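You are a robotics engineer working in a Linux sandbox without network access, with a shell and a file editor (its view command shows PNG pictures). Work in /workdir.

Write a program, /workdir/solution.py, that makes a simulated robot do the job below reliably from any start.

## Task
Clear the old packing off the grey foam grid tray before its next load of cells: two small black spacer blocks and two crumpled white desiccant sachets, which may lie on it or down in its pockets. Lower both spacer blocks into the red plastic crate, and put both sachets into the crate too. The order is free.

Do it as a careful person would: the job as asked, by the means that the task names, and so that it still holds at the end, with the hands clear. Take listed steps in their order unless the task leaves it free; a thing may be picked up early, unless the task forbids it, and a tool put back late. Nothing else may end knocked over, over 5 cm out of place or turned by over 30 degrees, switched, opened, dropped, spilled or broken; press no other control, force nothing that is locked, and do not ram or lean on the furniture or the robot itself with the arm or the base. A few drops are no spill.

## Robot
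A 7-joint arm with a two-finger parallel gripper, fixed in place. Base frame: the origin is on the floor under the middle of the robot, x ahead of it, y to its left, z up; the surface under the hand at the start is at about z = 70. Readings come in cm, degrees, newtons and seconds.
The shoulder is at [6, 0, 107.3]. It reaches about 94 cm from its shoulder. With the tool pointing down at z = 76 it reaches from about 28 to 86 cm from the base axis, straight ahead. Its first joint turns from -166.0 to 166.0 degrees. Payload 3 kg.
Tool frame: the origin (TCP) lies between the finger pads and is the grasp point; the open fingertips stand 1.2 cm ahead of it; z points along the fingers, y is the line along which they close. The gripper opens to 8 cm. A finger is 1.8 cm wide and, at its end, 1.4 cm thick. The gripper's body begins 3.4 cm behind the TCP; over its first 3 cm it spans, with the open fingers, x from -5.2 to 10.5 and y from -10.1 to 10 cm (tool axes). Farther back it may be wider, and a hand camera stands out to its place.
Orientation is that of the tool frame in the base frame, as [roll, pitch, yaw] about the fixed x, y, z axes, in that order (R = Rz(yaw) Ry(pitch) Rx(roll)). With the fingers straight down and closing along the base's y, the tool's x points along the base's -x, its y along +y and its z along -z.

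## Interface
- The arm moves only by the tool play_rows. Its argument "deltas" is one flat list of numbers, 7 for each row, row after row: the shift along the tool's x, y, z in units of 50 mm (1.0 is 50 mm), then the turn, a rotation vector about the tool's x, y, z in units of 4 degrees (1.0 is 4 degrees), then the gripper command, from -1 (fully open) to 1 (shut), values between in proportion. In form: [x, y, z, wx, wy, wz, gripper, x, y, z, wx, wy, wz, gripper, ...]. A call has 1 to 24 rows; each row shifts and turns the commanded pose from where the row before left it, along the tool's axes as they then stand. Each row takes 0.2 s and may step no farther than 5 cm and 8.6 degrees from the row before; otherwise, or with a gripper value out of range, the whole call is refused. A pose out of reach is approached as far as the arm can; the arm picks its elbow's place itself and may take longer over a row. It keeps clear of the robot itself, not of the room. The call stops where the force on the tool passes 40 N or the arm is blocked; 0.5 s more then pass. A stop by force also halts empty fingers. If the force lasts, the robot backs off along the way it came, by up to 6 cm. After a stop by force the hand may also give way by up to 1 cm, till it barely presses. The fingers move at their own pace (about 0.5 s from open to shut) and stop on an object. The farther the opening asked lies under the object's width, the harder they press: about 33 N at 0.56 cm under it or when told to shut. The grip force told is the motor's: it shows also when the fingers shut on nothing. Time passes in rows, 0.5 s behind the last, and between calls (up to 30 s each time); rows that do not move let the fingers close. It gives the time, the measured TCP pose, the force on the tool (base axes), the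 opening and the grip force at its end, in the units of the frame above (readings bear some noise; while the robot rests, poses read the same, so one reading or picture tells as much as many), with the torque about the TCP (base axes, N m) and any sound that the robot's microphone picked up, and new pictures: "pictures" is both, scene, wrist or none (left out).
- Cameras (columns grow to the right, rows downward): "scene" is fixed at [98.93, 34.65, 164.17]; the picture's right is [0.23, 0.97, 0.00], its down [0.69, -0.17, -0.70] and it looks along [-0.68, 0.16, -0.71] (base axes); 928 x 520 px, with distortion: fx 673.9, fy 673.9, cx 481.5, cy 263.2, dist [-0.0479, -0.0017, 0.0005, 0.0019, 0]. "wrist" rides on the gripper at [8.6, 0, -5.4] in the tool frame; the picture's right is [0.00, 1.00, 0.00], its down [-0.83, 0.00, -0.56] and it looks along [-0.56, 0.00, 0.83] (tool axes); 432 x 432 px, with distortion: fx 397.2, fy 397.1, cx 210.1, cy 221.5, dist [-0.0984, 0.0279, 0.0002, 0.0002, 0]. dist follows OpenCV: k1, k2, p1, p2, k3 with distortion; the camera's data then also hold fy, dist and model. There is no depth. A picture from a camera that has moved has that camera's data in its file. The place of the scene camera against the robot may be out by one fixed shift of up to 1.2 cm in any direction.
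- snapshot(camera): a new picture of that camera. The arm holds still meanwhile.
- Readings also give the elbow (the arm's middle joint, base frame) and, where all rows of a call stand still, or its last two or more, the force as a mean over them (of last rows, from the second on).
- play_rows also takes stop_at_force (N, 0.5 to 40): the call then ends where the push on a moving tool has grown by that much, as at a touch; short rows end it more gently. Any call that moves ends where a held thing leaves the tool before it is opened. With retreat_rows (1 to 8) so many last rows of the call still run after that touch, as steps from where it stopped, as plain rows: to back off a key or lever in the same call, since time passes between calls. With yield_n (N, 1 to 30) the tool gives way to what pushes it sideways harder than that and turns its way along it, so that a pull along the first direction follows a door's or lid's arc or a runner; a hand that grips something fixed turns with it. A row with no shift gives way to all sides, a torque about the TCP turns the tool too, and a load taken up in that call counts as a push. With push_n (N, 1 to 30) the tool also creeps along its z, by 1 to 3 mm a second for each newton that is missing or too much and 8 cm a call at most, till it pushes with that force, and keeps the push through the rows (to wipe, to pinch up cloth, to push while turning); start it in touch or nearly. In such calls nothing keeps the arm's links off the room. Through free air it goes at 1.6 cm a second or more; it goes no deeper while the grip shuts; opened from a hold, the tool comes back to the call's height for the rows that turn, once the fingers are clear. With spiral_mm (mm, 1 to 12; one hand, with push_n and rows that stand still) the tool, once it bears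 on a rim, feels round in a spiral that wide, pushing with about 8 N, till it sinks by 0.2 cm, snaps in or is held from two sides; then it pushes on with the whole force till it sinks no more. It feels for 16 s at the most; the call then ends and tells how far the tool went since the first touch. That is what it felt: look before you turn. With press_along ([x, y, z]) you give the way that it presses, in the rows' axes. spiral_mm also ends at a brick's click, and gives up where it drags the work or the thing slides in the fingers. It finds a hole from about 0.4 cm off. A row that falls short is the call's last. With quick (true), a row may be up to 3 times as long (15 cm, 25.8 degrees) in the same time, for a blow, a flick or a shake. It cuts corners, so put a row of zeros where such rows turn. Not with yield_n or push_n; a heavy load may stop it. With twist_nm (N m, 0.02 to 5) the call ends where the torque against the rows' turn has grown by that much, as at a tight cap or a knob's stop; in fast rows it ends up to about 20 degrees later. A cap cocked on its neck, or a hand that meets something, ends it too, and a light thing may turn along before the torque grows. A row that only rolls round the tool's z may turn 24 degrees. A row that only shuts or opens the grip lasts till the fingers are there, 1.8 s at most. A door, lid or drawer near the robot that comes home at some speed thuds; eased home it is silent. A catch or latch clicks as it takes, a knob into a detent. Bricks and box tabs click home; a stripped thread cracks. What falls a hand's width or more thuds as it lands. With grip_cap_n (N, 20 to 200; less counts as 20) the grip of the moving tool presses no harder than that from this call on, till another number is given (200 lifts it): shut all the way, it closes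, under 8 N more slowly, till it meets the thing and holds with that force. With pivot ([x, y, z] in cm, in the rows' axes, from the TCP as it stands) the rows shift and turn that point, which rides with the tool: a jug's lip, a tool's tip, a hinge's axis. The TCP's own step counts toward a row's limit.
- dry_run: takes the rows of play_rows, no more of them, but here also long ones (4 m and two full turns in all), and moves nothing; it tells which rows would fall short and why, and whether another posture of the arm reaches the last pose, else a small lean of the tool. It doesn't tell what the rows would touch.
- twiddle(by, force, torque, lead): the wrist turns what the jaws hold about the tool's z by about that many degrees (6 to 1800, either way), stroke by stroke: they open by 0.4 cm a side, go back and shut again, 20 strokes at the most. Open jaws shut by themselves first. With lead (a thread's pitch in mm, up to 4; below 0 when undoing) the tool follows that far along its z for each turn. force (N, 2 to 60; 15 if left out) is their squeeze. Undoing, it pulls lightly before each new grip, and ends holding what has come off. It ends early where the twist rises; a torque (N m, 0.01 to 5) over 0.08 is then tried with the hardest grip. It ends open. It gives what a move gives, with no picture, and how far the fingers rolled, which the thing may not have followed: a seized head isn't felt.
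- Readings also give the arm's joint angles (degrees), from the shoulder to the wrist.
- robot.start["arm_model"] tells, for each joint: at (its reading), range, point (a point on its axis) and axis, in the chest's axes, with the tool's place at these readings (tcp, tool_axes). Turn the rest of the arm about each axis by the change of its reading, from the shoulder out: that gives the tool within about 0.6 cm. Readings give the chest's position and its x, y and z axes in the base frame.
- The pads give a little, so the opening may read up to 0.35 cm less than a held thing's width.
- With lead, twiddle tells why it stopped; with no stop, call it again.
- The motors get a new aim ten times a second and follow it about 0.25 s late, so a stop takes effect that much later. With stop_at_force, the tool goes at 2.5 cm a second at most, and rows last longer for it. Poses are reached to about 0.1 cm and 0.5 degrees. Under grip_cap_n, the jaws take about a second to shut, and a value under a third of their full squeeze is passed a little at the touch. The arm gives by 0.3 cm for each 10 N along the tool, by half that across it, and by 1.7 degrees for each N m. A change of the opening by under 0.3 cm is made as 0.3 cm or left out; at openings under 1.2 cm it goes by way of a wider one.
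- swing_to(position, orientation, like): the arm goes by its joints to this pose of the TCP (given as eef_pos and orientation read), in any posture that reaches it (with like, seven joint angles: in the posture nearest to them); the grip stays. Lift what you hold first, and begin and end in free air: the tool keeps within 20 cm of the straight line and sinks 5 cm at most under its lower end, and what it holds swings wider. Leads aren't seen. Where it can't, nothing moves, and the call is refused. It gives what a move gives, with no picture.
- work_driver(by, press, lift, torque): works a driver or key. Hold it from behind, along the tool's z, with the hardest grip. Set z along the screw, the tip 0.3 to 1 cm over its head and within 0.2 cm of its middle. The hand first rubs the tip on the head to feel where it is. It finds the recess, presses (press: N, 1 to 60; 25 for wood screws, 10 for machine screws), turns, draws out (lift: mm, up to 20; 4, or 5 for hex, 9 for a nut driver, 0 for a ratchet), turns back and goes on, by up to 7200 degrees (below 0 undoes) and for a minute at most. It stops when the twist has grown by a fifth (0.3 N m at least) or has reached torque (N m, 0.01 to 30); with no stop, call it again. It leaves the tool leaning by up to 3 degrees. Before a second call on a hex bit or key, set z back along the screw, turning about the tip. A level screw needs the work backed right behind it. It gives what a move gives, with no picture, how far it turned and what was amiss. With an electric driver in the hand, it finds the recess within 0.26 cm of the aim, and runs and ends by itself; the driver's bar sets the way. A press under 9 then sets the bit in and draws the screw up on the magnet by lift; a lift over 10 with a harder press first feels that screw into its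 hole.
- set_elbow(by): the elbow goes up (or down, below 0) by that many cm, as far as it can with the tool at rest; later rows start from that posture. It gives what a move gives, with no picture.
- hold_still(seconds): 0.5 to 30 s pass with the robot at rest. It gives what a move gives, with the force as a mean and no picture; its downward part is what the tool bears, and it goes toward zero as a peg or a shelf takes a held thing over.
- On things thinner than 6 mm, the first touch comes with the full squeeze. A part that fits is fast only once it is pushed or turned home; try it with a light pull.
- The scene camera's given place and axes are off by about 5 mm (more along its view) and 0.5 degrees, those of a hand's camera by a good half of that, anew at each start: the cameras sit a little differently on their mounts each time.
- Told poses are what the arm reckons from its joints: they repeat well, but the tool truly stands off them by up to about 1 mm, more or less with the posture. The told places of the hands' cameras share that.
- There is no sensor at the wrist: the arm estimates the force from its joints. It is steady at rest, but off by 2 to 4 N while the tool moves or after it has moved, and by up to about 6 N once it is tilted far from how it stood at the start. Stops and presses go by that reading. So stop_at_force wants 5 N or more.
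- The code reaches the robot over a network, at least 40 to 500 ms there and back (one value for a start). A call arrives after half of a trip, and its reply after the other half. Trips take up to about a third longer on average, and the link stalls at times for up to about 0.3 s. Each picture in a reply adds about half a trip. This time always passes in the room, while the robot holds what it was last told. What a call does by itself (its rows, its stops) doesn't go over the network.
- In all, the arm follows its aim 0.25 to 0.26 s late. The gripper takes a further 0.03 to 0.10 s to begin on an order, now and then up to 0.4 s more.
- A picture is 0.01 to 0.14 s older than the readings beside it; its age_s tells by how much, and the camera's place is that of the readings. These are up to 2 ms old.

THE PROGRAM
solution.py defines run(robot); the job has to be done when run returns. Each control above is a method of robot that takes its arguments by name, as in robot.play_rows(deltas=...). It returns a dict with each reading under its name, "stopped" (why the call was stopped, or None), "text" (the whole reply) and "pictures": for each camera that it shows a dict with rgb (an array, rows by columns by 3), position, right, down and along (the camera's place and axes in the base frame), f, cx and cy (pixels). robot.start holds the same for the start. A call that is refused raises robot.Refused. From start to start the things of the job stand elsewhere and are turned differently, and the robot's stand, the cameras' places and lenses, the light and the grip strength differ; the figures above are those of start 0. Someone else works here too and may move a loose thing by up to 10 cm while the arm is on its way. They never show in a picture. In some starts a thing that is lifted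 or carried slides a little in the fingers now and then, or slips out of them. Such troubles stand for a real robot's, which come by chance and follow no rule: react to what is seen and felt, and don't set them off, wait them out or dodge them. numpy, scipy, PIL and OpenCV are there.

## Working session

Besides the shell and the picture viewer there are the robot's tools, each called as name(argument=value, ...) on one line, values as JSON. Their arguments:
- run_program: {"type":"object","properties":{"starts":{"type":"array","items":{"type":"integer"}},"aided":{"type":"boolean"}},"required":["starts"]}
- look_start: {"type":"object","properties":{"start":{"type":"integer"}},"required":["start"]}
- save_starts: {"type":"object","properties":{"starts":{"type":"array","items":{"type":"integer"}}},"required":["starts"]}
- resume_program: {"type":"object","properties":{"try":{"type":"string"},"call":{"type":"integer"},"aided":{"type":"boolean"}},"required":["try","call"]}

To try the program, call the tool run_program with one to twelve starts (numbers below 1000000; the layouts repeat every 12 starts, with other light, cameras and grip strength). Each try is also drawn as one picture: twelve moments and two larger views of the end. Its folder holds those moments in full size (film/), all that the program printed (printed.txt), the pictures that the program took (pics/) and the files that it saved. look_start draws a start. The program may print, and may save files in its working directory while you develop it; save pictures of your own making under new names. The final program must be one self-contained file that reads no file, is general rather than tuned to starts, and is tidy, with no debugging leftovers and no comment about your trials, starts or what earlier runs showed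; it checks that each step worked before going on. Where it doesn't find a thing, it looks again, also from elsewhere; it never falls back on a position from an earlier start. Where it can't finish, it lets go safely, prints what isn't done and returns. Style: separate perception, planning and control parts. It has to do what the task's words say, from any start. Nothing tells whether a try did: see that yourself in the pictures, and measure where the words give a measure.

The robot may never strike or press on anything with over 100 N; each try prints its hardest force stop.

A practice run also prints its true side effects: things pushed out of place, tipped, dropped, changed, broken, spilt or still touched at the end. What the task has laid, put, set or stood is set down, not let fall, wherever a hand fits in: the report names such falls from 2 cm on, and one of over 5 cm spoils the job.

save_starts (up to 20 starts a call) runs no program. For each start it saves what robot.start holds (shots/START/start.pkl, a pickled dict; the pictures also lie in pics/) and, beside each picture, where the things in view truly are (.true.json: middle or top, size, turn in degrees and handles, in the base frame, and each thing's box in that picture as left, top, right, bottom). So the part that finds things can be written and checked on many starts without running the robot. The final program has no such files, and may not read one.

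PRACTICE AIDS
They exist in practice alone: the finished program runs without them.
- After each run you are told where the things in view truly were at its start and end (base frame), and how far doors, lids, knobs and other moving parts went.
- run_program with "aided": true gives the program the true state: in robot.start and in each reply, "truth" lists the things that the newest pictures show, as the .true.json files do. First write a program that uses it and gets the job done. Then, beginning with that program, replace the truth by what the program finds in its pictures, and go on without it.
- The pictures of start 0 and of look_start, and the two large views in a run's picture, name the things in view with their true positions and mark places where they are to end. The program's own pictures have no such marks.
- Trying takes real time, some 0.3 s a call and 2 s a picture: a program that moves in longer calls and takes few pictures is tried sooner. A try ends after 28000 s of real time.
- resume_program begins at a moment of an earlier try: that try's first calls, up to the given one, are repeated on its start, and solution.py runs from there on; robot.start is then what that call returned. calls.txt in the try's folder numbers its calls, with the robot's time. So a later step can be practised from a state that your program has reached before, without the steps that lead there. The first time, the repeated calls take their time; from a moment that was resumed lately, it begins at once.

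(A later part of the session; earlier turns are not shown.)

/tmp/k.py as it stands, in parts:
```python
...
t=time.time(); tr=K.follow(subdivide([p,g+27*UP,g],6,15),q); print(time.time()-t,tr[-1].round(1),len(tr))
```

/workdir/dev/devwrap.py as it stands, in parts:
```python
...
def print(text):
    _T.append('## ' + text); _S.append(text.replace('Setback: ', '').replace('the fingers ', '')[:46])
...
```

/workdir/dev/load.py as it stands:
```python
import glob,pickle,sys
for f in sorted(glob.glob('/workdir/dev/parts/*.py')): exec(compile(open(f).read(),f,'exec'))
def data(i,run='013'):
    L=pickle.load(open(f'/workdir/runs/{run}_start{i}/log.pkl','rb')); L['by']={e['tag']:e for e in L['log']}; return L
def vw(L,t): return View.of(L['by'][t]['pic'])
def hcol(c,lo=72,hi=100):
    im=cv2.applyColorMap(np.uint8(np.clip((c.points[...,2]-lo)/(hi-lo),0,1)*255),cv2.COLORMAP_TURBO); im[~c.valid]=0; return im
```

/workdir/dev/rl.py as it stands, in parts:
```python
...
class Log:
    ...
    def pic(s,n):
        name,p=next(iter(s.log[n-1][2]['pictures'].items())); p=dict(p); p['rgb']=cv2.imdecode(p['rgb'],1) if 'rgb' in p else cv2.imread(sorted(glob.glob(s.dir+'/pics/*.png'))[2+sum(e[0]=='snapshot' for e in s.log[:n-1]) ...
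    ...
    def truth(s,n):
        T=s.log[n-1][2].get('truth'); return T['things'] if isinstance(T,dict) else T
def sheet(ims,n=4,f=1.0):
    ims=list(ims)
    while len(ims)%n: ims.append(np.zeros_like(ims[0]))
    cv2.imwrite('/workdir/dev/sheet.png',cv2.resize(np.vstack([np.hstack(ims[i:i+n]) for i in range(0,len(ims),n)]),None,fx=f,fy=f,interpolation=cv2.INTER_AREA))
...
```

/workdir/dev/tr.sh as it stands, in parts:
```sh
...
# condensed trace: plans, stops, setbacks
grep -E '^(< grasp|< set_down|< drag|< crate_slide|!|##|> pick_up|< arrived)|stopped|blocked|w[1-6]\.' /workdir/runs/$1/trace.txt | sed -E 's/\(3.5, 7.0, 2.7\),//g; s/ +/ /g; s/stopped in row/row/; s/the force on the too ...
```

run_program(starts=[12,3,5,7,8,21,23,24], aided=true)

```text
start 12: the program ran to its end; ended at 361 s after 198 calls; force stops 0; side effects: spacer was dropped, not set down; spacer block was let fall 24 cm into its place; desiccant sachet was let fall 4 cm into its place; picture: runs/040_start12/film.png
truly, at the start (base frame, cm): spacer block middle [19.0, 60.7, 75.7], turned 45.0 degrees; reject crate top [47.4, 75.0, 81.3], turned 135.0 degrees; spacer block middle [48.5, 31.2, 75.7], turned 45.0 degrees; desiccant sachet middle [32.7, 37.9, 82.2], turned 45.0 degrees; desiccant sachet middle [4.3, 65.9, 82.9], turned 45.0 degrees
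truly, at the end (base frame, cm): spacer block middle [28.3, 69.8, 75.7], turned 47.0 degrees; reject crate top [47.3, 75.0, 81.3], turned 135.0 degrees; spacer block middle [47.5, 65.3, 82.6], turned 45.0 degrees; desiccant sachet middle [36.7, 78.9, 84.8], turned -51.0 degrees; desiccant sachet middle [45.7, 79.3, 85.1], turned 148.0 degrees; reject crate middle [47.3, 75.0, 88.6], turned 135.0 degrees; foam grid tray middle [49.8, 91.6, 75.0], turned 45.0 degrees
1x DROP [-17.2   9.9]; 1x a block slipped out of the fingers; 1x Not done: 1 block(s) not seen in the crate.

start 3: the program ran to its end; ended at 355 s after 188 calls; force stops 0; side effects: none; picture: runs/040_start3/film.png
truly, at the start (base frame, cm): spacer block middle [21.3, 56.6, 75.7], turned 45.0 degrees; reject crate top [49.7, 70.8, 81.3], turned 135.0 degrees; spacer block middle [50.7, 27.1, 75.7], turned 45.0 degrees; desiccant sachet middle [34.9, 33.8, 82.2], turned 45.0 degrees; desiccant sachet middle [6.6, 61.8, 82.9], turned 45.0 degrees
truly, at the end (base frame, cm): spacer block middle [49.7, 61.3, 82.6], turned -135.0 degrees; reject crate top [49.6, 70.9, 81.3], turned 135.0 degrees; spacer block middle [40.9, 70.2, 82.6], turned 45.0 degrees; desiccant sachet middle [45.5, 65.4, 85.6], turned -43.0 degrees; desiccant sachet middle [57.5, 68.6, 86.3], turned 148.0 degrees; reject crate middle [49.6, 70.9, 88.6], turned 135.0 degrees
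2x a block slipped out of the fingers; 1x a block was moved; 1x drag[-29.9   7.1]y0z77; 1x Done: both spacer blocks and both sachets are

start 5: the program ran to its end; ended at 515 s after 271 calls; force stops 0; side effects: none; picture: runs/040_start5/film.png
truly, at the start (base frame, cm): spacer block middle [20.6, 41.8, 75.7], turned 45.0 degrees; reject crate top [49.0, 56.1, 81.3], turned 135.0 degrees; spacer block middle [50.1, 12.3, 75.7], turned 45.0 degrees; desiccant sachet middle [34.3, 19.0, 82.2], turned 45.0 degrees; desiccant sachet middle [6.0, 47.0, 82.9], turned 45.0 degrees; reject crate middle [49.0, 56.1, 88.6], turned 135.0 degrees
truly, at the end (base frame, cm): spacer block middle [57.5, 47.3, 82.6], turned 135.0 degrees; reject crate top [49.6, 57.1, 81.3], turned 135.0 degrees; spacer block middle [40.5, 64.4, 82.6], turned 135.0 degrees; desiccant sachet middle [44.5, 51.5, 85.6], turned 135.0 degrees; desiccant sachet middle [54.7, 60.5, 86.3], turned -37.0 degrees; reject crate middle [49.6, 57.1, 88.6], turned 135.0 degrees; foam grid tray middle [51.4, 72.8, 75.0], turned 45.0 degrees
1x a block was moved; 1x drag[-29.4   7.3]y2z77; 1x DROP [-18.   12.9]; 1x a block slipped out of the fingers; 1x drag[-16.8   9.3]y-12z77NONE; 2x slide[1.4 1.4]; 1x drag[-19.    9.3]y-12z77NONE; 1x slide[-2.8 -2.8]; 1x Done: both spacer blocks and both sachets are

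start 7: the program ran to its end; ended at 481 s after 265 calls; force stops 0; side effects: none; picture: runs/040_start7/film.png
truly, at the start (base frame, cm): spacer block middle [36.7, 43.7, 75.7], turned 45.0 degrees; reject crate top [65.1, 58.0, 81.3], turned 135.0 degrees; spacer block middle [66.2, 14.3, 75.7], turned 45.0 degrees; desiccant sachet middle [50.3, 20.9, 82.2], turned 45.0 degrees; desiccant sachet middle [22.0, 48.9, 82.9], turned 45.0 degrees
truly, at the end (base frame, cm): spacer block middle [64.4, 48.9, 82.6], turned 39.0 degrees; spacer block middle [55.6, 59.4, 82.6], turned 45.0 degrees; desiccant sachet middle [66.0, 59.7, 84.4], turned 12.0 degrees; desiccant sachet middle [62.6, 50.7, 87.8], turned 102.0 degrees; reject crate middle [65.8, 59.1, 88.6], turned 128.0 degrees
1x a block was moved; 1x drag[-31.1 -27.4]y-0z77; 1x a block slipped out of the fingers; 1x a sachet slipped out of the fingers; 2x shut to 0.0 cm on a sachet; 1x a carry was stopped: None; 1x the crate was moved; 1x Done: both spacer blocks and both sachets are

start 8: the program ran to its end; ended at 575 s after 283 calls; force stops 0; side effects: spacer was dropped, not set down; spacer block was let fall 22 cm into its place; picture: runs/040_start8/film.png
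truly, at the start (base frame, cm): spacer block middle [22.5, 36.7, 75.7], turned 45.0 degrees; reject crate top [50.9, 50.9, 81.3], turned 135.0 degrees; spacer block middle [52.0, 7.2, 75.7], turned 45.0 degrees; desiccant sachet middle [36.2, 13.8, 82.2], turned 45.0 degrees; desiccant sachet middle [7.9, 41.8, 82.9], turned 45.0 degrees
truly, at the end (base frame, cm): spacer block middle [41.3, 50.7, 82.6], turned 45.0 degrees; reject crate top [50.9, 51.0, 81.3], turned 135.0 degrees; spacer block middle [47.9, 29.5, 78.1], turned 132.0 degrees; desiccant sachet middle [61.5, 51.2, 85.6], turned -42.0 degrees; desiccant sachet middle [51.7, 41.1, 86.3], turned 141.0 degrees; reject crate middle [50.9, 51.0, 88.6], turned 135.0 degrees
1x DROP [-17.  -12.8]; 2x a block slipped out of the fingers; 1x Not done: 1 block(s) not seen in the crate.

start 21: the program ran to its end; ended at 427 s after 238 calls; force stops 0; side effects: none; picture: runs/040_start21/film.png
truly, at the start (base frame, cm): spacer block middle [24.2, 55.5, 75.7], turned 45.0 degrees; reject crate top [52.5, 69.8, 81.3], turned 135.0 degrees; spacer block middle [53.6, 26.1, 75.7], turned 45.0 degrees; desiccant sachet middle [37.8, 32.7, 82.2], turned 45.0 degrees; desiccant sachet middle [9.5, 60.7, 82.9], turned 45.0 degrees
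truly, at the end (base frame, cm): spacer block middle [52.1, 59.6, 82.6], turned -141.0 degrees; reject crate top [52.7, 70.0, 81.3], turned 135.0 degrees; spacer block middle [44.9, 70.1, 82.6], turned 45.0 degrees; desiccant sachet middle [48.3, 64.0, 85.6], turned 136.0 degrees; desiccant sachet middle [59.1, 66.7, 86.3], turned 140.0 degrees; reject crate middle [52.7, 70.0, 88.6], turned 135.0 degrees
1x DROP [-18.2  10.4]; 1x a block slipped out of the fingers; 1x drag[-18.8  10.5]y-17z77NONE; 1x slide[1.4 1.4]; 1x drag[-20.3  10.6]y-16z77; 1x slide[-1.4 -1.4]; 1x Done: both spacer blocks and both sachets are

start 23: the program ran to its end; ended at 412 s after 237 calls; force stops 0; side effects: none; picture: runs/040_start23/film.png
truly, at the start (base frame, cm): spacer block middle [40.6, 10.0, 75.7], turned 0.0 degrees; reject crate top [70.7, 0.0, 81.3], turned 90.0 degrees; spacer block middle [40.6, -31.7, 75.7], turned 0.0 degrees; desiccant sachet middle [34.1, -15.8, 82.2], turned 0.0 degrees; desiccant sachet middle [33.8, 24.0, 82.9], turned 0.0 degrees
truly, at the end (base frame, cm): spacer block middle [64.8, -7.0, 82.6], turned 0.0 degrees; reject crate top [71.5, 0.2, 81.3], turned 90.0 degrees; spacer block middle [69.9, 11.6, 82.6], turned 90.0 degrees; desiccant sachet middle [79.0, -6.8, 85.6], turned -98.0 degrees; desiccant sachet middle [78.0, 6.9, 86.3], turned -82.0 degrees; reject crate middle [71.5, 0.2, 88.6], turned 90.0 degrees; foam grid tray middle [84.2, 10.1, 75.0], turned 0.0 degrees
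1x DROP [-18.4 -13.4]; 1x a block slipped out of the fingers; 1x drag[-18.4 -13.4]y22z77NONE; 1x slide[ 2. -0.]; 1x drag[-20.8 -13.5]y22z77; 1x slide[-2.  0.]; 1x Done: both spacer blocks and both sachets are

start 24: the program ran to its end; ended at 523 s after 240 calls; force stops 0; side effects: none; picture: runs/040_start24/film.png
truly, at the start (base frame, cm): spacer block middle [19.0, 60.7, 75.7], turned 45.0 degrees; reject crate top [47.4, 75.0, 81.3], turned 135.0 degrees; spacer block middle [48.5, 31.2, 75.7], turned 45.0 degrees; desiccant sachet middle [32.7, 37.9, 82.2], turned 45.0 degrees; desiccant sachet middle [4.3, 65.9, 82.9], turned 45.0 degrees
truly, at the end (base frame, cm): spacer block middle [50.3, 66.4, 82.6], turned 179.0 degrees; reject crate top [47.8, 75.6, 81.3], turned 135.0 degrees; spacer block middle [44.2, 66.7, 82.6], turned -2.0 degrees; desiccant sachet middle [40.2, 77.3, 85.6], turned 131.0 degrees; desiccant sachet middle [48.5, 67.0, 89.0], turned 139.0 degrees; reject crate middle [47.8, 75.6, 88.6], turned 135.0 degrees
1x DROP [-18.2  12.6]; 2x a block slipped out of the fingers; 1x drag[-18.   13.7]y-16z77NONE; 1x slide[1.4 1.4]; 1x drag[-20.3  13.4]y-15z77; 1x slide[-1.4 -1.4]; 1x Done: both spacer blocks and both sachets are
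```

```bash
cd /workdir; awk '/^> pick_up\(Sachet/{p=1} p' runs/040_start7/trace.txt | grep -vE '^   [0-9]+ t[0-9.]+ n0' | sed -E 's/\(3.5, 7.0, 2.7\),//g; s/stopped in row/row/; s/the force on the tool changed.*/TOUCH/; s/\{.stop_at_force.: /{/; s/Block\([^)]*\),?//g; s/ +/ /g' | cut -c1-135 | head -90
```

```text
> pick_up(Sachet([50.4 20.4],137,top 85.8))
 133 t245.3 n1 [67.43, 46.7, 114.31] [-135. -29.] w7.96 F[-0.4, 2.7, 0.2] 
 135 t252.7 n1 [49.68, 18.19, 100.9] [-45. -25.] w7.96 F[-0.1, 0.8, 0.7] 
 137 t254.0 n2 [52.63, 21.11, 100.92] [-45. -24.] w7.96 F[0.2, -1.2, 0.1] 
< take_in = None [Sachet([50.4 20.7],134,top 85.9),Sachet([22.6 48.6],125,top 86.8)] clutter 0
< grasp = Plan([ 50.5 20.8 82.1 -46.1 0. 0. ],8.0,z 104.6) 
 139 t257.1 n1 [52.54, 21.09, 104.68] [-45. -24.] w7.96 F[-0.4, 0.1, -1.5] 
 141 t260.9 n9 [50.45, 20.73, 87.96] [-46. -0.] w7.96 F[-0.4, 0.8, 0.5] 
< print_match = 0.78 
 143 t264.4 n13 {9} [50.43, 20.7, 82.79] [-46. -0.] w7.96 F[-0.9, -0.1, 2.0] 
 144 t265.9 n4 {9} [50.46, 20.87, 82.14] [-46. -0.] w7.96 F[0.8, 1.7, 1.1] 
 145 t269.8 n12 [50.47, 20.84, 82.14] [-46. -0.] w4.44 F[-1.2, 0.1, 1.6] 
> set_down()
< set_down = Plan([70.8 53.9 87. 44.9 18. 0. ],8.0,z 107.8) 
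 146 t272.0 n7 [50.38, 20.9, 107.78] [-46. 0.] w4.4 F[0.5, 0.3, -1.0] 
 147 t276.8 n21 [71.15, 53.85, 104.7] [44. 18.] w4.4 F[0.7, 0.9, -0.6] 
> crate_has_moved()
< crate_has_moved = False 
 149 t283.5 n15 {16} [70.76, 53.97, 90.56] [45. 18.] w4.4 F[0.4, 1.8, -0.1] 
 150 t287.2 n17 {6} [70.77, 53.93, 86.89] [45. 18.] w4.37 F[0.3, -0.1, 1.9] row 15: TOUCH
 151 t289.2 n6 [70.76, 53.92, 86.9] [45. 18.] w7.99 F[0.3, -0.2, 0.9] 
 152 t291.1 n6 [70.72, 53.9, 100.04] [45. 18.] w7.99 F[1.2, 0.4, -0.7] 
> arrived_in_crate(sachet,[70.8 53.9])
 153 t292.3 n2 [70.7, 53.96, 104.77] [45. 18.] w7.99 F[-1.0, 1.4, -0.3] 
 156 t298.0 n2 [70.17, 50.91, 114.3] [-165. -29.] w7.99 F[-0.1, 1.8, -0.6] 
< take_in = None [Sachet([71.1 54.7],-152,top 89.6),Sachet([22.6 48.6],125,top 86.8)] clutter 0
< arrived_in_crate = True 
> pick_up(Sachet([22.6 48.6],125,top 86.8))
 158 t302.1 n1 [70.16, 50.93, 114.28] [-165. -29.] w7.99 F[-0.1, 2.0, -0.5] 
 160 t306.2 n1 [23.2, 50.76, 101.93] [135. -24.] w7.99 F[-0.3, 1.3, 0.3] 
 162 t307.5 n2 [20.26, 47.87, 101.92] [135. -24.] w7.99 F[0.6, 1.1, 0.1] 
< take_in = None [Sachet([22.3 49. ],126,top 87.3),Sachet([71.1 54.7],-152,top 89.6)] clutter 0
< grasp = Plan([ 22.2 49. 82.8 126.1 0. 0. ],8.0,z 104.7) 
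 164 t309.9 n1 [20.31, 47.87, 104.7] [135. -24.] w7.99 F[-0.1, 0.2, 0.0] 
 166 t313.5 n8 [22.21, 48.89, 89.37] [126. -0.] w7.99 F[0.5, 1.3, 1.6] 
< print_match = 0.80 
 168 t317.4 n15 {9} [22.16, 48.9, 83.52] [126. -0.] w7.99 F[0.4, 1.3, -1.0] 
 169 t318.9 n4 {9} [22.22, 48.96, 82.94] [126. 0.] w7.99 F[-0.4, 0.6, 2.5] 
 170 t322.9 n12 [22.22, 49.0, 82.97] [126. 0.] w4.25 F[-0.9, -1.1, 4.3] 
> set_down()
< set_down = Plan([61.2 63.6 87.1 44.9 18. 0. ],8.0,z 107.9) 
 171 t325.1 n7 [22.11, 48.97, 107.89] [126. 0.] w4.22 F[0.7, 0.2, 0.1] 
 172 t326.7 n21 [35.55, 57.38, 108.01] [117. 0.] w0.0 F[-0.5, 0.9, 1.0] row 5: the held thing left the tool; the commanded pose is 
 173 t327.9 n3 [35.55, 57.38, 108.0] [118. 0.] w0.0 F[-0.1, 0.7, 0.2] 
 174 t329.6 n3 [35.55, 57.38, 108.0] [117. 0.] w7.99 F[-0.1, 0.7, 0.2] 
> arrived_in_crate(sachet,[35.6 57.4])
 175 t330.5 n1 [35.55, 57.38, 108.0] [118. 0.] w7.99 F[0.0, 0.7, 0.3] 
 178 t334.0 n2 [54.5, 57.41, 114.24] [177. -29.] w7.99 F[0.6, 1.8, 0.9] 
< take_in = None [Sachet([70.6 54.5],-137,top 89.9)] clutter 0
 180 t338.1 n1 [54.51, 57.44, 114.26] [177. -29.] w7.99 F[0.7, 2.1, 0.8] 
 183 t342.2 n2 [66.66, 55.46, 114.35] [-123. -29.] w7.99 F[1.3, 0.4, 1.3] 
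< take_in = None [Sachet([70.9 54.6],-140,top 89.3)] clutter 0
 185 t346.3 n1 [66.81, 55.31, 114.27] [-123. -29.] w7.99 F[1.0, 1.6, 0.5] 
 188 t349.6 n2 [73.19, 51.12, 114.04] [-138. -34.] w7.99 F[0.4, 1.7, 0.8] 
< take_in = None [Sachet([71. 54.7],-140,top 89.6),] clutter 0
< arrived_in_crate = False 
! set_down: a sachet slipped out of the fingers
## Setback: a sachet slipped out of the fingers
> search()
 190 t353.8 n1 [73.15, 51.16, 114.06] [-138. -34.] w7.99 F[0.2, 2.0, 0.7] 
 193 t358.8 n2 [35.12, 55.07, 112.97] [-138. -24.] w7.99 F[-0.1, 0.3, -0.1] 
< take_in = None [Sachet([44.3 52.9],112,top 83.8),Sachet([71. 54.7],-140,top 89.6),] clutter 0
< search = True 
> pick_up(Sachet([44.3 52.9],112,top 83.8))
 195 t362.5 n1 [35.13, 55.07, 112.97] [-138. -24.] w7.99 F[-0.1, 0.5, -0.1] 
 197 t365.0 n2 [40.96, 52.54, 98.76] [-135. -29.] w7.99 F[0.7, 0.4, 1.2] 
 199 t366.3 n2 [43.82, 49.56, 98.77] [-135. -29.] w7.99 F[-1.3, 1.4, -0.4] 
< take_in = None [Sachet([44.3 52.8],111,top 83.6),Sachet([71. 54.7],-140,top 89.6),] clutter 0
< grasp = Plan([43.1 50.7 81.7 50.6 8. 0. ],8.0,z 104.7) 
 201 t369.4 n2 [43.88, 49.57, 104.64] [-135. -29.] w7.99 F[1.0, 1.6, -0.9] 
 203 t376.8 n10 [43.06, 50.66, 85.82] [51. 8.] w7.99 F[0.4, 1.5, 2.0] 
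< print_match = 0.36 
 205 t379.5 n9 {9} [43.05, 50.68, 82.29] [51. 8.] w7.99 F[0.4, 1.0, 0.4] 
 206 t380.9 n4 {9} [43.11, 50.62, 81.66] [51. 8.] w7.99 F[0.4, 0.1, 0.0] 
 207 t384.7 n12 [43.25, 50.64, 82.17] [51. 8.] w0.0 F[-0.3, 0.1, 9.9] 
! pick_up: the fingers shut to 0.0 cm on a sachet
## Setback: the fingers shut to 0.0 cm on a sachet
 208 t386.3 n5 [43.1, 50.59, 93.84] [51. 8.] w0.0 F[-0.3, 0.8, -0.4] 
 209 t388.0 n3 [43.11, 50.59, 93.83] [51. 8.] w7.99 F[-0.4, 1.0, -0.2] 
> pick_up(Sachet([44.3 52.8],111,top 83.6))
 210 t389.3 n3 [43.13, 50.59, 104.52] [51. 8.] w7.99 F[0.7, 1.0, -0.3] 
 212 t392.0 n2 [44.4, 49.97, 98.66] [ 45. -14.] w7.99 F[0.2, 0.5, 0.6] 
 214 t393.3 n2 [41.53, 52.8, 98.69] [ 45. -14.] w7.99 F[-1.0, 0.1, -1.8] 
< take_in = None [Sachet([43.7 53.3],111,top 83.7),Sachet([71. 54.7],-140,top 89.6),] clutter 0
< grasp = Plan([42.5 51.2 81.7 50.9 8. 0. ],8.0,z 104.6) 
 216 t396.2 n2 [41.5, 52.87, 104.64] [ 45. -14.] w7.99 F[-0.2, 0.6, -0.4] 
 218 t400.5 n10 [42.46, 51.28, 85.9] [51. 8.] w7.99 F[0.0, 0.6, 0.7] 
 219 t403.0 n9 {9} [42.42, 51.18, 82.32] [51. 8.] w7.99 F[-0.6, 1.1, 0.0] 
 220 t404.4 n4 {9} [42.54, 51.15, 81.72] [51. 8.] w7.99 F[-1.0, 0.1, 0.1] 
 221 t408.1 n12 [42.79, 51.29, 82.25] [51. 8.] w0.0 F[4.2, 1.9, 12.4] 
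```

View /workdir/runs/040_start7/film.png

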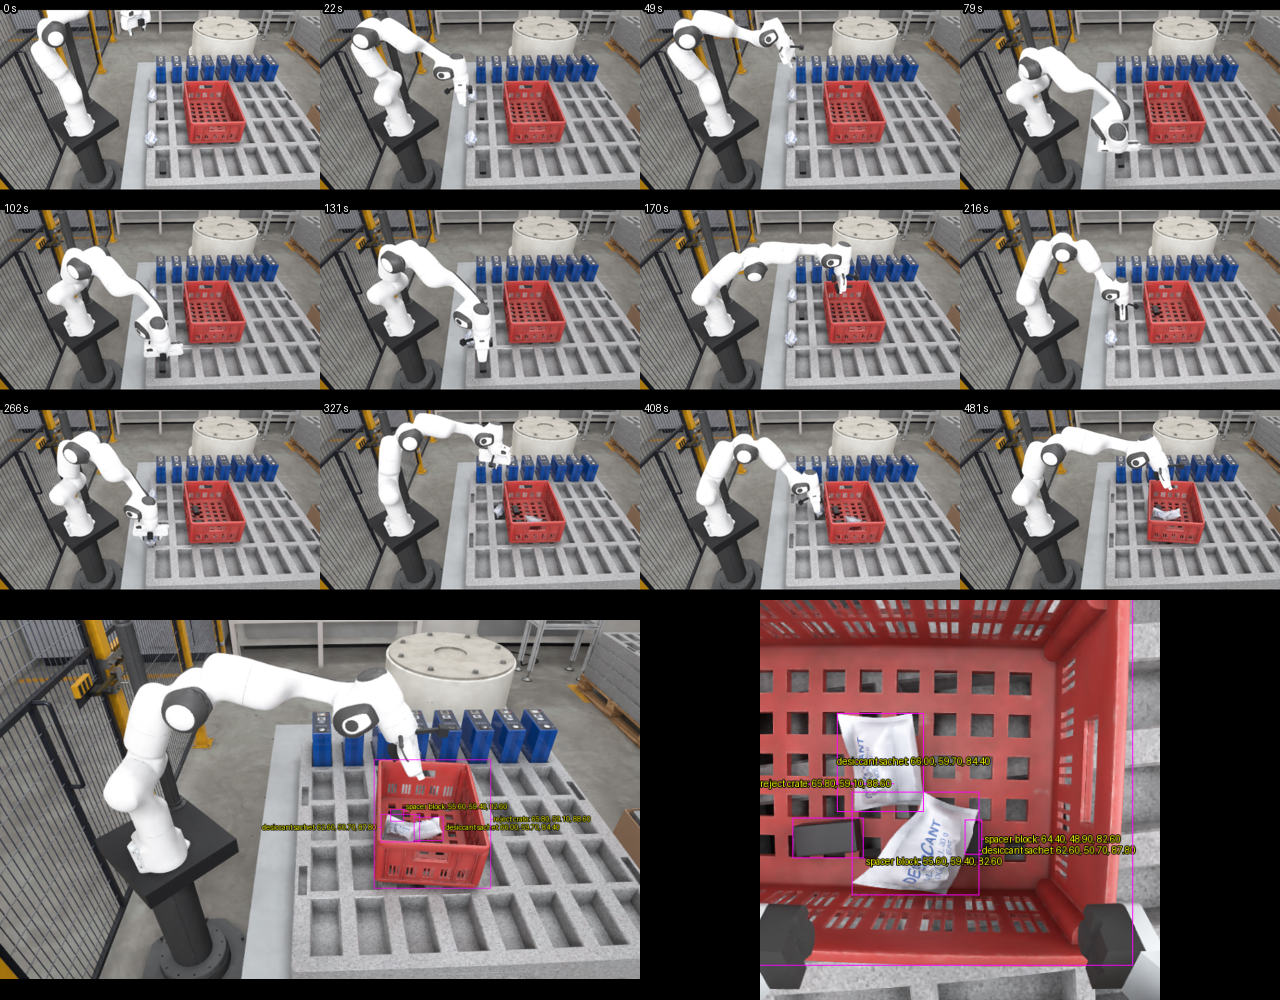

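```bash
cd /workdir; awk '/^   221 /{p=1} p' runs/040_start7/trace.txt | grep -vE '^   [0-9]+ t[0-9.]+ n0' | sed -E 's/\(3.5, 7.0, 2.7\),//g; s/stopped in row/row/; s/the force on the tool changed.*/TOUCH/; s/\{.stop_at_force.: /{/; s/Block\([^)]*\),?//g; s/ +/ /g' | cut -c1-135 | head -42; cat > dev/t38.py <<'EOF'
exec(open('/workdir/dev/rl.py').read())
L=Log('040_start7')
ims=[]
for n,(name,k,o) in enumerate(L.log,1):
    if name=='snapshot' and 195<n<250:
        T=L.truth(n); print(n,k['camera'],[(t['name'][:8],t.get('centre') or t.get('top'),t.get('yaw')) for t in T if 'sachet' in t['name'] or 'crate' in t['name']])
        if k['camera']=='wrist': ims.append(L.pic(n)['rgb'][...,::-1])
sheet(ims[:8],4,0.75)
EOF
python dev/t38.py
```

```text
 221 t408.1 n12 [42.79, 51.29, 82.25] [51. 8.] w0.0 F[4.2, 1.9, 12.4] 
! pick_up: the fingers shut to 0.0 cm on a sachet
## Setback: the fingers shut to 0.0 cm on a sachet
 222 t409.8 n5 [42.59, 51.19, 93.67] [51. 8.] w0.0 F[-0.7, 0.4, -1.7] 
 223 t411.4 n3 [42.61, 51.2, 93.69] [51. 8.] w7.99 F[-0.7, 0.6, -1.2] 
> pick_up(Sachet([43.7 53.3],111,top 83.7))
 224 t412.9 n3 [42.6, 51.17, 104.58] [51. 8.] w7.99 F[0.2, 0.7, 0.7] 
 226 t415.5 n2 [43.83, 50.58, 98.8] [ 45. -14.] w7.99 F[-0.4, -1.1, -0.6] 
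 228 t416.8 n2 [40.94, 53.42, 98.75] [ 45. -14.] w7.99 F[0.1, 0.2, 0.5] 
< take_in = None [Sachet([43.3 53.7],106,top 83.9),Sachet([71. 54.7],-140,top 89.6),] clutter 0
< grasp = Plan([42.4 52.9 79.3 45.8 16. 0. ],8.0,z 104.6) 
 230 t419.6 n2 [40.93, 53.47, 104.62] [ 45. -14.] w7.99 F[-0.6, -0.4, -0.5] 
 232 t424.2 n10 [42.46, 52.91, 86.06] [46. 16.] w7.99 F[-0.5, 1.3, 0.0] 
 233 t428.0 n16 {9} [42.41, 52.72, 79.99] [46. 16.] w7.99 F[-1.1, 0.7, -0.2] 
 234 t429.5 n4 {9} [42.39, 52.99, 79.41] [46. 16.] w7.99 F[-1.4, 0.4, -0.5] 
 235 t433.5 n12 [42.1, 52.88, 79.44] [48. 16.] w4.96 F[-4.4, -4.9, 1.5] 
> set_down()
< set_down = Plan([61.2 63.6 88.2 44.9 18. 0. ],8.0,z 109.2) 
 236 t435.4 n8 [42.15, 52.88, 93.23] [46. 16.] w2.55 F[-2.1, 2.7, 0.1] row 4: the held thing left the tool; the commanded pose is 
 237 t436.7 n3 [42.17, 52.85, 93.23] [46. 16.] w2.52 F[-1.8, 2.3, 0.3] 
! set_down: a carry was stopped: None
## Setback: a carry was stopped: None
 238 t438.5 n6 [42.19, 52.85, 106.06] [46. 16.] w2.52 F[0.1, 0.2, -0.4] 
> set_down()
< set_down = Plan([ 62. 51.6 92.8 224.9 0. 0. ],8.0,z 110.1) 
 239 t439.7 n2 [42.15, 52.83, 110.13] [46. 16.] w2.52 F[0.3, -0.2, 0.4] 
 240 t445.1 n24 [59.06, 52.11, 110.17] [144. 7.] w1.15 F[-1.2, 0.8, -1.0] 
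 241 t448.5 n13 [62.08, 51.62, 106.97] [-135. -0.] w1.04 F[-0.2, -0.3, -1.6] 
> crate_has_moved()
< crate_has_moved = True 
> measure_crate()
 243 t449.7 n1 [62.07, 51.63, 106.94] [-135. -0.] w1.04 F[-0.2, -0.3, -0.8] 
 246 t452.2 n1 [67.87, 45.26, 124.2] [-135. -24.] w1.04 F[-1.1, 0.7, 0.3] 
< measure_crate = None [66.7 59.7] 39.3
 249 t454.8 n1 [52.66, 63.8, 124.21] [-135. -24.] w1.04 F[-0.1, 0.8, 0.8] 
 252 t457.5 n2 [67.68, 56.74, 114.27] [-135. -30.] w1.04 F[0.2, 1.3, -0.2] 
< take_in = None [Sachet([73.4 55.8],110,top 88.8),] clutter 0
! set_down: the crate was moved
## Setback: the crate was moved
> set_down()
< set_down = Plan([ 65.5 52.8 91. 219.3 -12. 0. ],8.0,z 114.3) 
 254 t460.9 n1 [67.67, 56.76, 114.24] [-135. -30.] w1.04 F[0.1, 1.4, -0.2] 
198 wrist [('reject c', [64.9, 58.1, 81.3], 135.0), ('desiccan', [70.5, 54.5, 85.6], 133.0), ('desiccan', [43.9, 53.3, 79.4], 20.0), ('reject c', [64.9, 58.1, 88.6], 135.0)]
200 wrist [('reject c', [64.9, 58.1, 81.3], 135.0), ('desiccan', [70.5, 54.5, 85.6], 133.0), ('desiccan', [43.9, 53.3, 79.4], 20.0), ('reject c', [64.9, 58.1, 88.6], 135.0)]
204 wrist [('reject c', [64.9, 58.1, 81.3], 135.0), ('desiccan', [70.5, 54.5, 85.6], 133.0), ('desiccan', [43.9, 53.3, 79.4], 20.0), ('reject c', [64.9, 58.1, 88.6], 135.0)]
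213 wrist [('reject c', [65.0, 58.2, 81.3], 135.0), ('desiccan', [70.5, 54.5, 85.6], 133.0), ('desiccan', [43.4, 53.9, 79.4], 17.0), ('reject c', [65.0, 58.2, 88.6], 135.0)]
215 wrist [('reject c', [65.0, 58.2, 81.3], 135.0), ('desiccan', [70.5, 54.5, 85.6], 133.0), ('desiccan', [43.4, 53.9, 79.4], 17.0), ('reject c', [65.0, 58.2, 88.6], 135.0)]
227 wrist [('reject c', [65.0, 58.2, 81.3], 135.0), ('desiccan', [70.5, 54.5, 85.6], 133.0), ('desiccan', [42.9, 54.3, 79.4], 15.0), ('reject c', [65.0, 58.2, 88.6], 135.0)]
229 wrist [('reject c', [65.0, 58.2, 81.3], 135.0), ('desiccan', [70.5, 54.5, 85.6], 133.0), ('desiccan', [42.9, 54.3, 79.4], 15.0), ('reject c', [65.0, 58.2, 88.6], 135.0)]
242 scene [('desiccan', [71.6, 55.4, 85.6], 128.0), ('desiccan', [59.1, 49.1, 103.4], 129.0), ('reject c', [66.5, 59.6, 88.6], 129.0)]
245 wrist [('reject c', [66.5, 59.6, 81.3], 129.0), ('desiccan', [71.6, 55.4, 85.6], 128.0), ('desiccan', [66.2, 44.0, 119.4], 109.0), ('reject c', [66.5, 59.6, 88.6], 129.0)]
248 wrist [('reject c', [66.5, 59.6, 81.3], 129.0), ('desiccan', [71.6, 55.4, 85.6], 128.0), ('desiccan', [50.9, 62.6, 119.4], 110.0), ('reject c', [66.5, 59.6, 88.6], 129.0)]
```

View /workdir/dev/sheet.png

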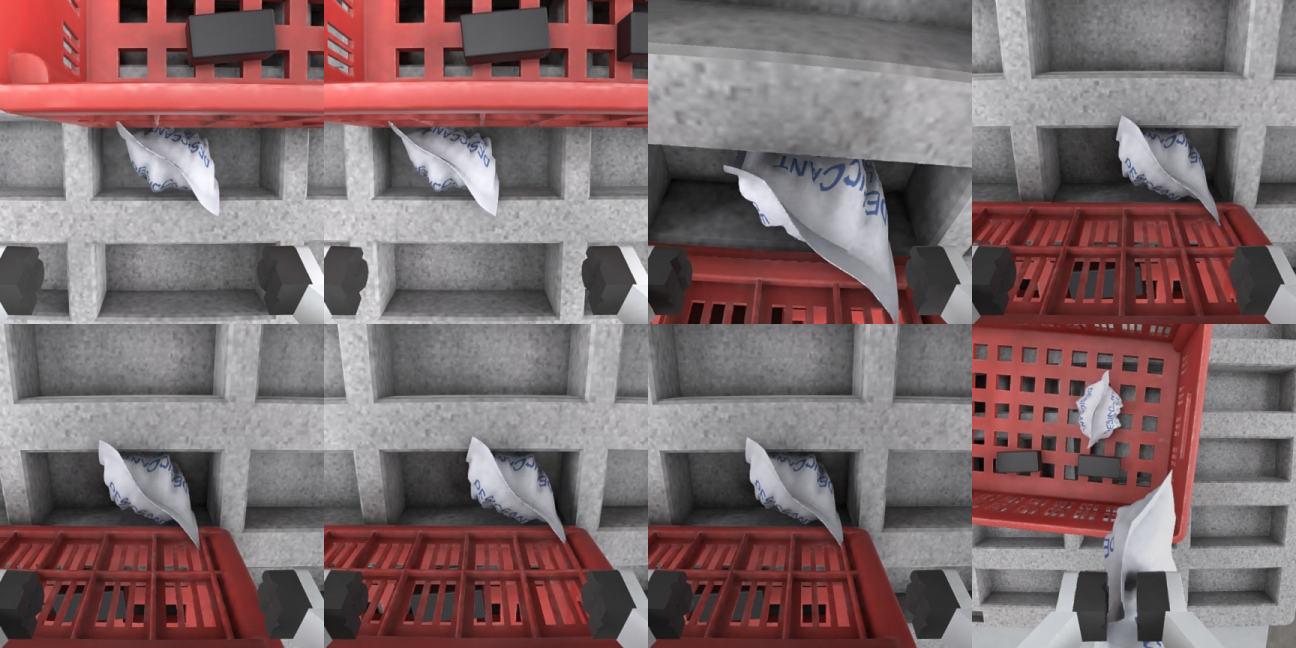

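```bash
cd /workdir; for s in 12 8; do echo == $s; awk '/DROP/{p=1} p' runs/040_start$s/trace.txt | grep -vE '^   [0-9]+ t[0-9.]+ n[013-9]' | grep -vE 'stop_at|print_match|still_shown|crate_has|^> search|^< search' | sed -E 's/\(3.5, 7.0, 2.7\),//g; s/Sachet\([^)]*\),?//g; s/ +/ /g; s/ w[0-9.]+ F.*//' | cut -c1-125 | head -34; done; sed -n 1,125p dev/parts/13_things.py
```

```text
== 12
## DROP [-17.2 9.9]
> arrived_in_crate(block,[28.1 69.7])
 60 t93.2 n2 [39.28, 74.09, 114.08] [-133. -29.]
< take_in = None [Block([48.5 31.2],45,74.3,0.71),] clutter 0
 65 t100.6 n2 [49.74, 72.92, 114.2] [-103. -29.]
< take_in = None [Block([48.5 31.2],45,74.3,0.71),] clutter 0
 70 t106.6 n2 [57.07, 67.94, 113.91] [-118. -34.]
< take_in = None [Block([48.5 31.2],45,74.3,0.71),] clutter 0
< arrived_in_crate = False 
## Setback: a block slipped out of the fingers
 75 t113.8 n2 [23.28, 64.14, 112.94] [-118. -25.]
< take_in = None [Block([48.5 31.2],45,74.3,0.71),] clutter 0
 80 t120.9 n2 [39.18, 48.19, 112.9] [-118. -25.]
< take_in = None [Block([48.5 31.2],45,74.3,0.71)] clutter 0
 85 t128.8 n2 [3.24, 72.11, 112.89] [-118. -24.]
< take_in = None [Block([48.5 31.2],45,74.3,0.71)] clutter 16
 90 t136.6 n2 [63.25, 43.34, 112.89] [-133. -24.]
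< take_in = None [Block([48.6 31.2],45,74.3,0.79),] clutter 14
 95 t144.8 n2 [26.06, 81.57, 112.93] [-118. -29.]
< take_in = None [Block([48.6 31.2],45,74.3,0.79),] clutter 13
 100 t154.2 n2 [15.33, 44.12, 112.87] [-118. -24.]
< take_in = None [Block([48.6 31.2],45,74.3,0.79),] clutter 11
 105 t164.5 n2 [74.96, 26.54, 112.94] [-148. -24.]
< take_in = None [Block([48.6 31.2],45,74.3,0.79),] clutter 11
 110 t174.8 n2 [-9.02, 82.94, 112.97] [-88. -29.]
< take_in = None [Block([48.6 31.2],45,74.3,0.79),] clutter 164
 115 t184.7 n2 [54.47, 5.77, 112.89] [-163. -24.]
< take_in = None [Block([48.6 31.2],45,74.3,0.79),] clutter 156
> pick_up(Block([48.6 31.2],45,74.3,0.79))
 121 t195.3 n2 [50.36, 30.22, 92.2] [-135. -19.]
< take_in = None [Block([48.4 31.2],45,74.3,0.83),] clutter 154
< grasp = Plan([ 48.4 31.2 76.8 225. 0. 0. ],8.0,z 104.5) 
> set_down()
< set_down = Plan([ 47.4 65.2 83.7 225. 0. 0. ],8.0,z 102.5) 
== 8
## DROP [-17. -12.8]
> arrived_in_crate(block,[48.2 29.7])
 60 t110.3 n2 [54.48, 44.24, 114.13] [ 1. -29.]
< take_in = None [Block([22.6 36.6],45,74.3,0.84),] clutter 0
 65 t120.0 n2 [47.97, 50.48, 114.13] [120. -29.]
< take_in = None [Block([22.6 36.6],45,74.3,0.84),] clutter 0
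 70 t129.2 n2 [49.13, 56.84, 114.12] [-149. -29.]
< take_in = None [Block([22.6 36.6],45,74.3,0.84),] clutter 0
< arrived_in_crate = False 
## Setback: a block slipped out of the fingers
 75 t137.7 n2 [46.92, 22.4, 112.84] [-149. -24.]
< take_in = None [Block([22.6 36.6],45,74.3,0.84),] clutter 0
 80 t146.7 n2 [30.91, 38.32, 112.83] [-149. -24.]
< take_in = None [Block([22.6 36.6],45,74.3,0.83),] clutter 0
 85 t158.1 n2 [66.85, 10.43, 112.86] [-149. -24.]
< take_in = None [Block([22.6 36.6],45,74.3,0.83),] clutter 0
 90 t167.6 n2 [78.81, 30.48, 112.9] [-149. -24.]
< take_in = None [Block([22.6 36.6],45,74.3,0.83),] clutter 0
 95 t177.1 n2 [49.74, -6.81, 112.84] [-179. -24.]
< take_in = None [Block([22.6 36.6],45,74.3,0.83),] clutter 0
 100 t186.8 n2 [25.72, 57.15, 112.88] [-179. -24.]
< take_in = None [Block([22.6 36.6],45,74.3,0.83),] clutter 0
 105 t197.1 n2 [63.65, 56.87, 112.92] [-164. -29.]
< take_in = None [Block([22.6 36.6],45,74.3,0.83),] clutter 0
 110 t207.4 n2 [35.18, 75.23, 112.88] [-134. -25.]
< take_in = None [Block([22.6 36.6],45,74.3,0.83),] clutter 0
 115 t218.1 n2 [3.25, 63.17, 112.89] [-135. -24.]
< take_in = None [Block([22.6 36.6],45,74.3,0.83),] clutter 155
 120 t228.6 n2 [36.53, 20.0, 110.34] [-150. -4.]
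< take_in = None [Block([22.6 36.6],45,74.3,0.83),] clutter 186
 125 t239.8 n2 [87.59, 13.0, 112.87] [-165. -29.]
< take_in = None [Block([22.6 36.6],45,74.3,0.83),] clutter 185
 130 t251.1 n2 [-12.91, 76.95, 112.9] [-105. -24.]
< take_in = None [Block([22.6 36.6],45,74.3,0.83),] clutter 208
@dataclass(frozen=True, eq=False)
class Block(Frame):
    """A block at rest: its size along the frame's axes and upward, and the level under it."""
    size: tuple
    base: float
    score: float = 0.0
    kind = "block"

    @property
    def top(self):
        return self.base + self.size[2]

    @property
    def points(self):
        ticks = [np.linspace(-side / 2, side / 2, int(side / 0.25) + 1) for side in self.size[:2]]
        return at_height(self.world(combinations(*ticks)), self.top)

    def underside(self, points):
        return at_height(points[:, :2], self.base)

    def still_shown(self, view, tray):
        match = sharpen_block([view], tray, self)
        return match.score > 0.42 and distance(match.centre, self.centre) < 0.4


@dataclass(frozen=True, eq=False)
class Sachet(Frame):
    """A sachet: its long direction, the points seen on it, their colours and the ground under its middle."""
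    points: np.ndarray
    colours: np.ndarray
    ground: float
    kind = "sachet"

    @property
    def top(self):
        return float(np.percentile(self.points[:, 2], 99))

    @property
    def base(self):
        """The lowest that its hidden underside can be, as it may stand in a slot."""
        return max(self.top - SACHET_LENGTH, self.ground - SLOT_DEPTH)

    def underside(self, points):
        """The hidden side under some of its points, taken to bulge where the seen side does."""
        return at_height(points[:, :2], np.minimum(self.base + 0.55 * np.maximum(self.top - points[:, 2], 0), points[:, 2]))

    def print_match(self, view):
        """How well the print on the side that faces the view lies where it was seen before."""
        near_side = view.shows(self.points) & ((self.points - [*self.centre, self.top - 6]) @ view.axes[:, 2] < 0)
        if near_side.sum() < 100:
            return 1.0
        points, before = self.points[near_side][:20000], self.colours[near_side][:20000]
        now = view.sample(points[None], cv2.GaussianBlur(view.rgb, (0, 0), 2.0))[0]
        return np.corrcoef(blueness(before), blueness(now))[0, 1]

    def still_shown(self, view, tray):
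        return self.print_match(view) > 0.2


def blueness(colours):
    return np.log((colours[:, 2] + 5.0) / (colours[:, 0] + 5.0))


def visible(view, tray, points):
    """Which points the view shows, allowing for the walls of the pockets."""
    rise = (tray.top - points[..., 2:]) / (view.position[2] - points[..., 2:])
    exits = points + (view.position - points) * rise
    over_pocket = tray.in_pocket(exits, -0.1) & np.all(tray.pocket_index(exits) == tray.pocket_index(points), axis=-1)
    return view.shows(points) & ((rise[..., 0] <= 0) | over_pocket)


def outline_scores(views, tray, block, radius, yaws, cell):
    """For each yaw, the places tried around a block and how much each looks like its top."""
    count = int((radius + 4.5) / cell)
    ticks = cell * np.arange(-count, count + 1)
    grid = np.stack(np.meshgrid(ticks, ticks), axis=-1)
    near = np.linalg.norm(grid, axis=-1) <= radius
    plan = at_height(block.centre + grid, block.top)
    flats = []
    for view in views:
        colours = view.sample(plan, cv2.GaussianBlur(view.rgb.astype(np.float32), (0, 0), 0.7))
        shade = np.log(colours.mean(axis=2) / view.brightness() + 0.06)
        shown = ndimage.minimum_filter(visible(view, tray, plan), 2 * round(0.15 / cell) + 1)
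        flats.append(np.dstack([shade, shown, is_red(colours)]).astype(np.float32))

    def average(values, shown, across, along):
        box = tuple(2 * int(length / cell / 2) + 1 for length in (across, along))
        share = cv2.blur(shown, box)
        return cv2.blur(values * shown, box) / np.maximum(share, 1e-3), share

    def edges(shade, shown, width, length):
        slope = ndimage.gaussian_filter1d(average(shade, shown, 0, 1.0)[0], max(0.6, 0.07 / cell), axis=1, order=1)
        strength = np.abs(slope) / cell
        edge, share = average(strength / (strength + 0.25), shown, 0, 0.9 * length)
        edge = 0.4 + (edge - 0.4) * np.minimum(2 * share, 1)
        shift = round((width / 2 - 0.04) / cell)
        return np.roll(edge, shift, axis=1) * np.roll(edge, -shift, axis=1)

    width, length = block.size[:2]
    for yaw in yaws:
        turn = cv2.getRotationMatrix2D((count, count), float(yaw), 1.0)
        total = 0.0
        for flat in flats:
            shade, shown, red = cv2.split(cv2.warpAffine(flat, turn, flat.shape[:2]))
            mean, share = average(shade, shown, width - 0.9, length - 0.9)
            rough = np.sqrt(np.abs(average(shade * shade, shown, width - 0.9, length - 0.9)[0] - mean * mean))
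            outline = np.abs(edges(shade, shown, width, length) * edges(shade.T, shown.T, length, width).T) ** 0.25
            total += (outline - np.maximum(rough - 0.05, 0) - 2 * np.maximum(mean + 0.15, 0)
                      - average(red, shown, width - 0.9, length - 0.9)[0] - np.maximum(0.4 - share, 0))
        yield yaw, Frame(block.centre, yaw).world(grid[near]), total[near] / len(flats)


def sharpen_block(views, tray, block):
    """The best match for a block's top close to where it is thought to be."""
    for cell, radius, turns in ((0.1, 0.5, np.arange(-6, 7, 2.0)), (0.04, 0.2, np.arange(-1.5, 1.6, 0.75))):
        block = max((replace(block, centre=places[scores.argmax()], yaw=yaw, score=float(scores.max()))
                     for yaw, places, scores in outline_scores(views, tray, block, radius, block.yaw + turns, cell)),
                    key=lambda match: match.score)
    return block


def side_brightness(views, tray, block):
    """How bright the block's visible sides are against the picture; a real block's are nearly black."""
    values = []
    for axis, sign in combinations((0, 1), (-1, 1)):
```

```bash
cd /workdir; sed -n 125,212p dev/parts/13_things.py; cat > dev/t38.py <<'EOF'
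exec(open('/workdir/dev/rl.py').read())
ims=[]
for run,ns in (('040_start12',(74,76,94,96)),('040_start8',(74,76,84,119))):
    L=Log(run)
    for n in ns:
        T=L.truth(n); print(n,[(t.get('centre'),t.get('yaw'),t.get('size'),t.get('box')) for t in T if 'block' in t['name']])
        ims.append(L.pic(n)['rgb'][...,::-1])
sheet(ims[:8],4,0.8)
EOF
python dev/t38.py
```

```text
    for axis, sign in combinations((0, 1), (-1, 1)):
        normal = np.eye(2)[int(axis)] * sign
        spots = combinations(np.linspace(-0.35, 0.35, 9), np.linspace(0.25, 0.75, 5))
        points = at_height(block.world((normal / 2 + spots[:, :1] * normal[::-1]) * block.size[:2]),
                           block.base + spots[:, 1] * block.size[2])[None]
        for view in views:
            eye = view.position - points.mean(axis=(0, 1))
            if block.local(view.position) @ normal - block.size[int(axis)] / 2 > 0.15 * np.linalg.norm(eye):
                values.extend(view.sample(points, view.grey())[visible(view, tray, points)] / view.brightness())
    return np.percentile(values, 70) if len(values) > 15 else 0.4


def block_candidates(views, tray, guess, radius, rests, count=12):
    """The places and yaws around a guess that look most like its top, a little apart from each other."""
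    rows = [np.zeros((0, 4))]
    for yaw, places, scores in outline_scores(views, tray, guess, radius, range(0, 180, 9), 0.2):
        good = np.flatnonzero(scores > 0.33)
        corners = Frame(np.zeros(2), yaw).world(combinations((-0.5, 0.5), (-0.5, 0.5)) * guess.size[:2])
        good = good[rests(places[good], places[good, None] + corners)]
        rows.append(np.column_stack([at_height(places[good], yaw), scores[good]]))
    rows, peaks = np.vstack(rows), []
    while len(rows) and len(peaks) < count:
        best = rows[rows[:, 3].argmax()]
        peaks.append(replace(guess, centre=best[:2], yaw=best[2], score=best[3]))
        rows = rows[distance(rows, best) > 1.5]
    return peaks


def block_doubt(cloud, tray, block):
    """What speaks against a block: bright sides, another height measured on its top, or standing on end."""
    face = replace(block, size=(block.size[0] - 0.8, block.size[1] - 0.8, block.size[2])).points
    bright = max(side_brightness(cloud.views, tray, block) - 0.35, 0)
    uneven = max(np.mean(np.abs(cloud.rise(face)) > 1.2) - 0.2, 0)
    return 0.5 * bright + 0.35 * uneven + 0.1 * (block.size[2] == max(BLOCK))


def find_blocks(cloud, tray, centre, radius, supports):
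    """Blocks around a place. Supports are pairs of a level and a test of where a thing can rest on it."""
    width, length, height = BLOCK
    matches = []
    for base, rests in supports:
        for size in ((width, length, height), (height, length, width), (height, width, length)):
            for peak in block_candidates(cloud.views, tray, Block(centre, 0, size, base), radius, rests):
                if peak.score - block_doubt(cloud, tray, peak) > 0.3:
                    match = sharpen_block(cloud.views, tray, peak)
                    matches.append(replace(match, score=match.score - block_doubt(cloud, tray, match)))
    return [block for block in best_apart(matches, 5.0)
            if block.score > 0.52 and distance(block.centre, [0, 0]) > ROBOT_RADIUS + 8.0]


def best_apart(blocks, spacing):
    kept = []
    for block in sorted(blocks, key=lambda block: -block.score):
        if all(distance(block.centre, other.centre) > spacing for other in kept):
            kept.append(block)
    return kept


def find_sachets(cloud, ground, top):
    """Pale lumps, printed or bright, that stand proud of the ground, a function that gives its height."""
    points, colours = cloud.points[cloud.valid], cloud.colours[cloud.valid]
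    shade = colours.mean(axis=1) / cloud.views[0].brightness()
    raised = (~is_red(colours) & (shade > 0.35) & (points[:, 2] > ground(points) + 0.9) & (points[:, 2] < top + 13.5)
              & (distance(points, [0, 0]) > ROBOT_RADIUS))
    if raised.sum() < 200:
        return []
    points, colours, shade, cell = points[raised], colours[raised], shade[raised], 0.4
    cells = tuple(((points[:, :2] - points[:, :2].min(axis=0)) / cell + 4).astype(int).T)
    counts = np.zeros([index.max() + 5 for index in cells])
    np.add.at(counts, cells, 1)
    solid = ndimage.binary_opening(ndimage.binary_closing(counts >= 3, iterations=2), iterations=2)
    labels, count = ndimage.label(solid)
    sachets = []
    for label in range(1, count + 1):
        mine = ndimage.binary_dilation(labels == label, iterations=2)[cells]
        area = np.sum(labels == label) * cell ** 2
        paleness, flat = np.median(shade[mine]), np.mean(np.abs(points[mine, 2] - top) < 0.5)
        paper, ink = np.percentile(blueness(colours[mine]), (30, 95))
        white = abs(paper) < 0.35 and (paleness > 0.55 if ink - paper > 0.08 else paleness > 0.9 and flat < 0.15)
        if white and 18 < area < 220:
            spread = np.cov(np.argwhere(labels == label).T)
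            frame = Frame(np.zeros(2), float(bearing(np.linalg.eigh(spread)[1][:, 1])))
            middle = np.percentile(frame.local(points[mine]), (2, 98), axis=0).mean(axis=0)
            under = ground(frame.world(middle + combinations((-2.0, 0, 2.0), (-1.2, 1.2)))).min()
            sachets.append(Sachet(frame.world(middle), frame.yaw, points[mine], colours[mine], float(under)))
    return sachets


74 [([28.3, 69.8, 75.7], 47.0, [3.5, 7.0, 2.7], None), ([48.5, 31.2, 75.7], 45.0, [3.5, 7.0, 2.7], None)]
76 [([28.3, 69.8, 75.7], 47.0, [3.5, 7.0, 2.7], None), ([48.5, 31.2, 75.7], 45.0, [3.5, 7.0, 2.7], None)]
94 [([28.3, 69.8, 75.7], 47.0, [3.5, 7.0, 2.7], None), ([48.5, 31.2, 75.7], 45.0, [3.5, 7.0, 2.7], None)]
96 [([28.3, 69.8, 75.7], 47.0, [3.5, 7.0, 2.7], None), ([48.5, 31.2, 75.7], 45.0, [3.5, 7.0, 2.7], None)]
74 [([22.5, 36.7, 75.7], 45.0, [3.5, 7.0, 2.7], None), ([47.9, 29.4, 78.1], 131.0, [3.5, 7.0, 2.7], None)]
76 [([22.5, 36.7, 75.7], 45.0, [3.5, 7.0, 2.7], None), ([47.9, 29.4, 78.1], 131.0, [3.5, 7.0, 2.7], None)]
84 [([22.5, 36.7, 75.7], 45.0, [3.5, 7.0, 2.7], None), ([47.9, 29.4, 78.1], 131.0, [3.5, 7.0, 2.7], None)]
119 [([22.5, 36.7, 75.7], 45.0, [3.5, 7.0, 2.7], None), ([47.9, 29.4, 78.1], 131.0, [3.5, 7.0, 2.7], None)]
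```

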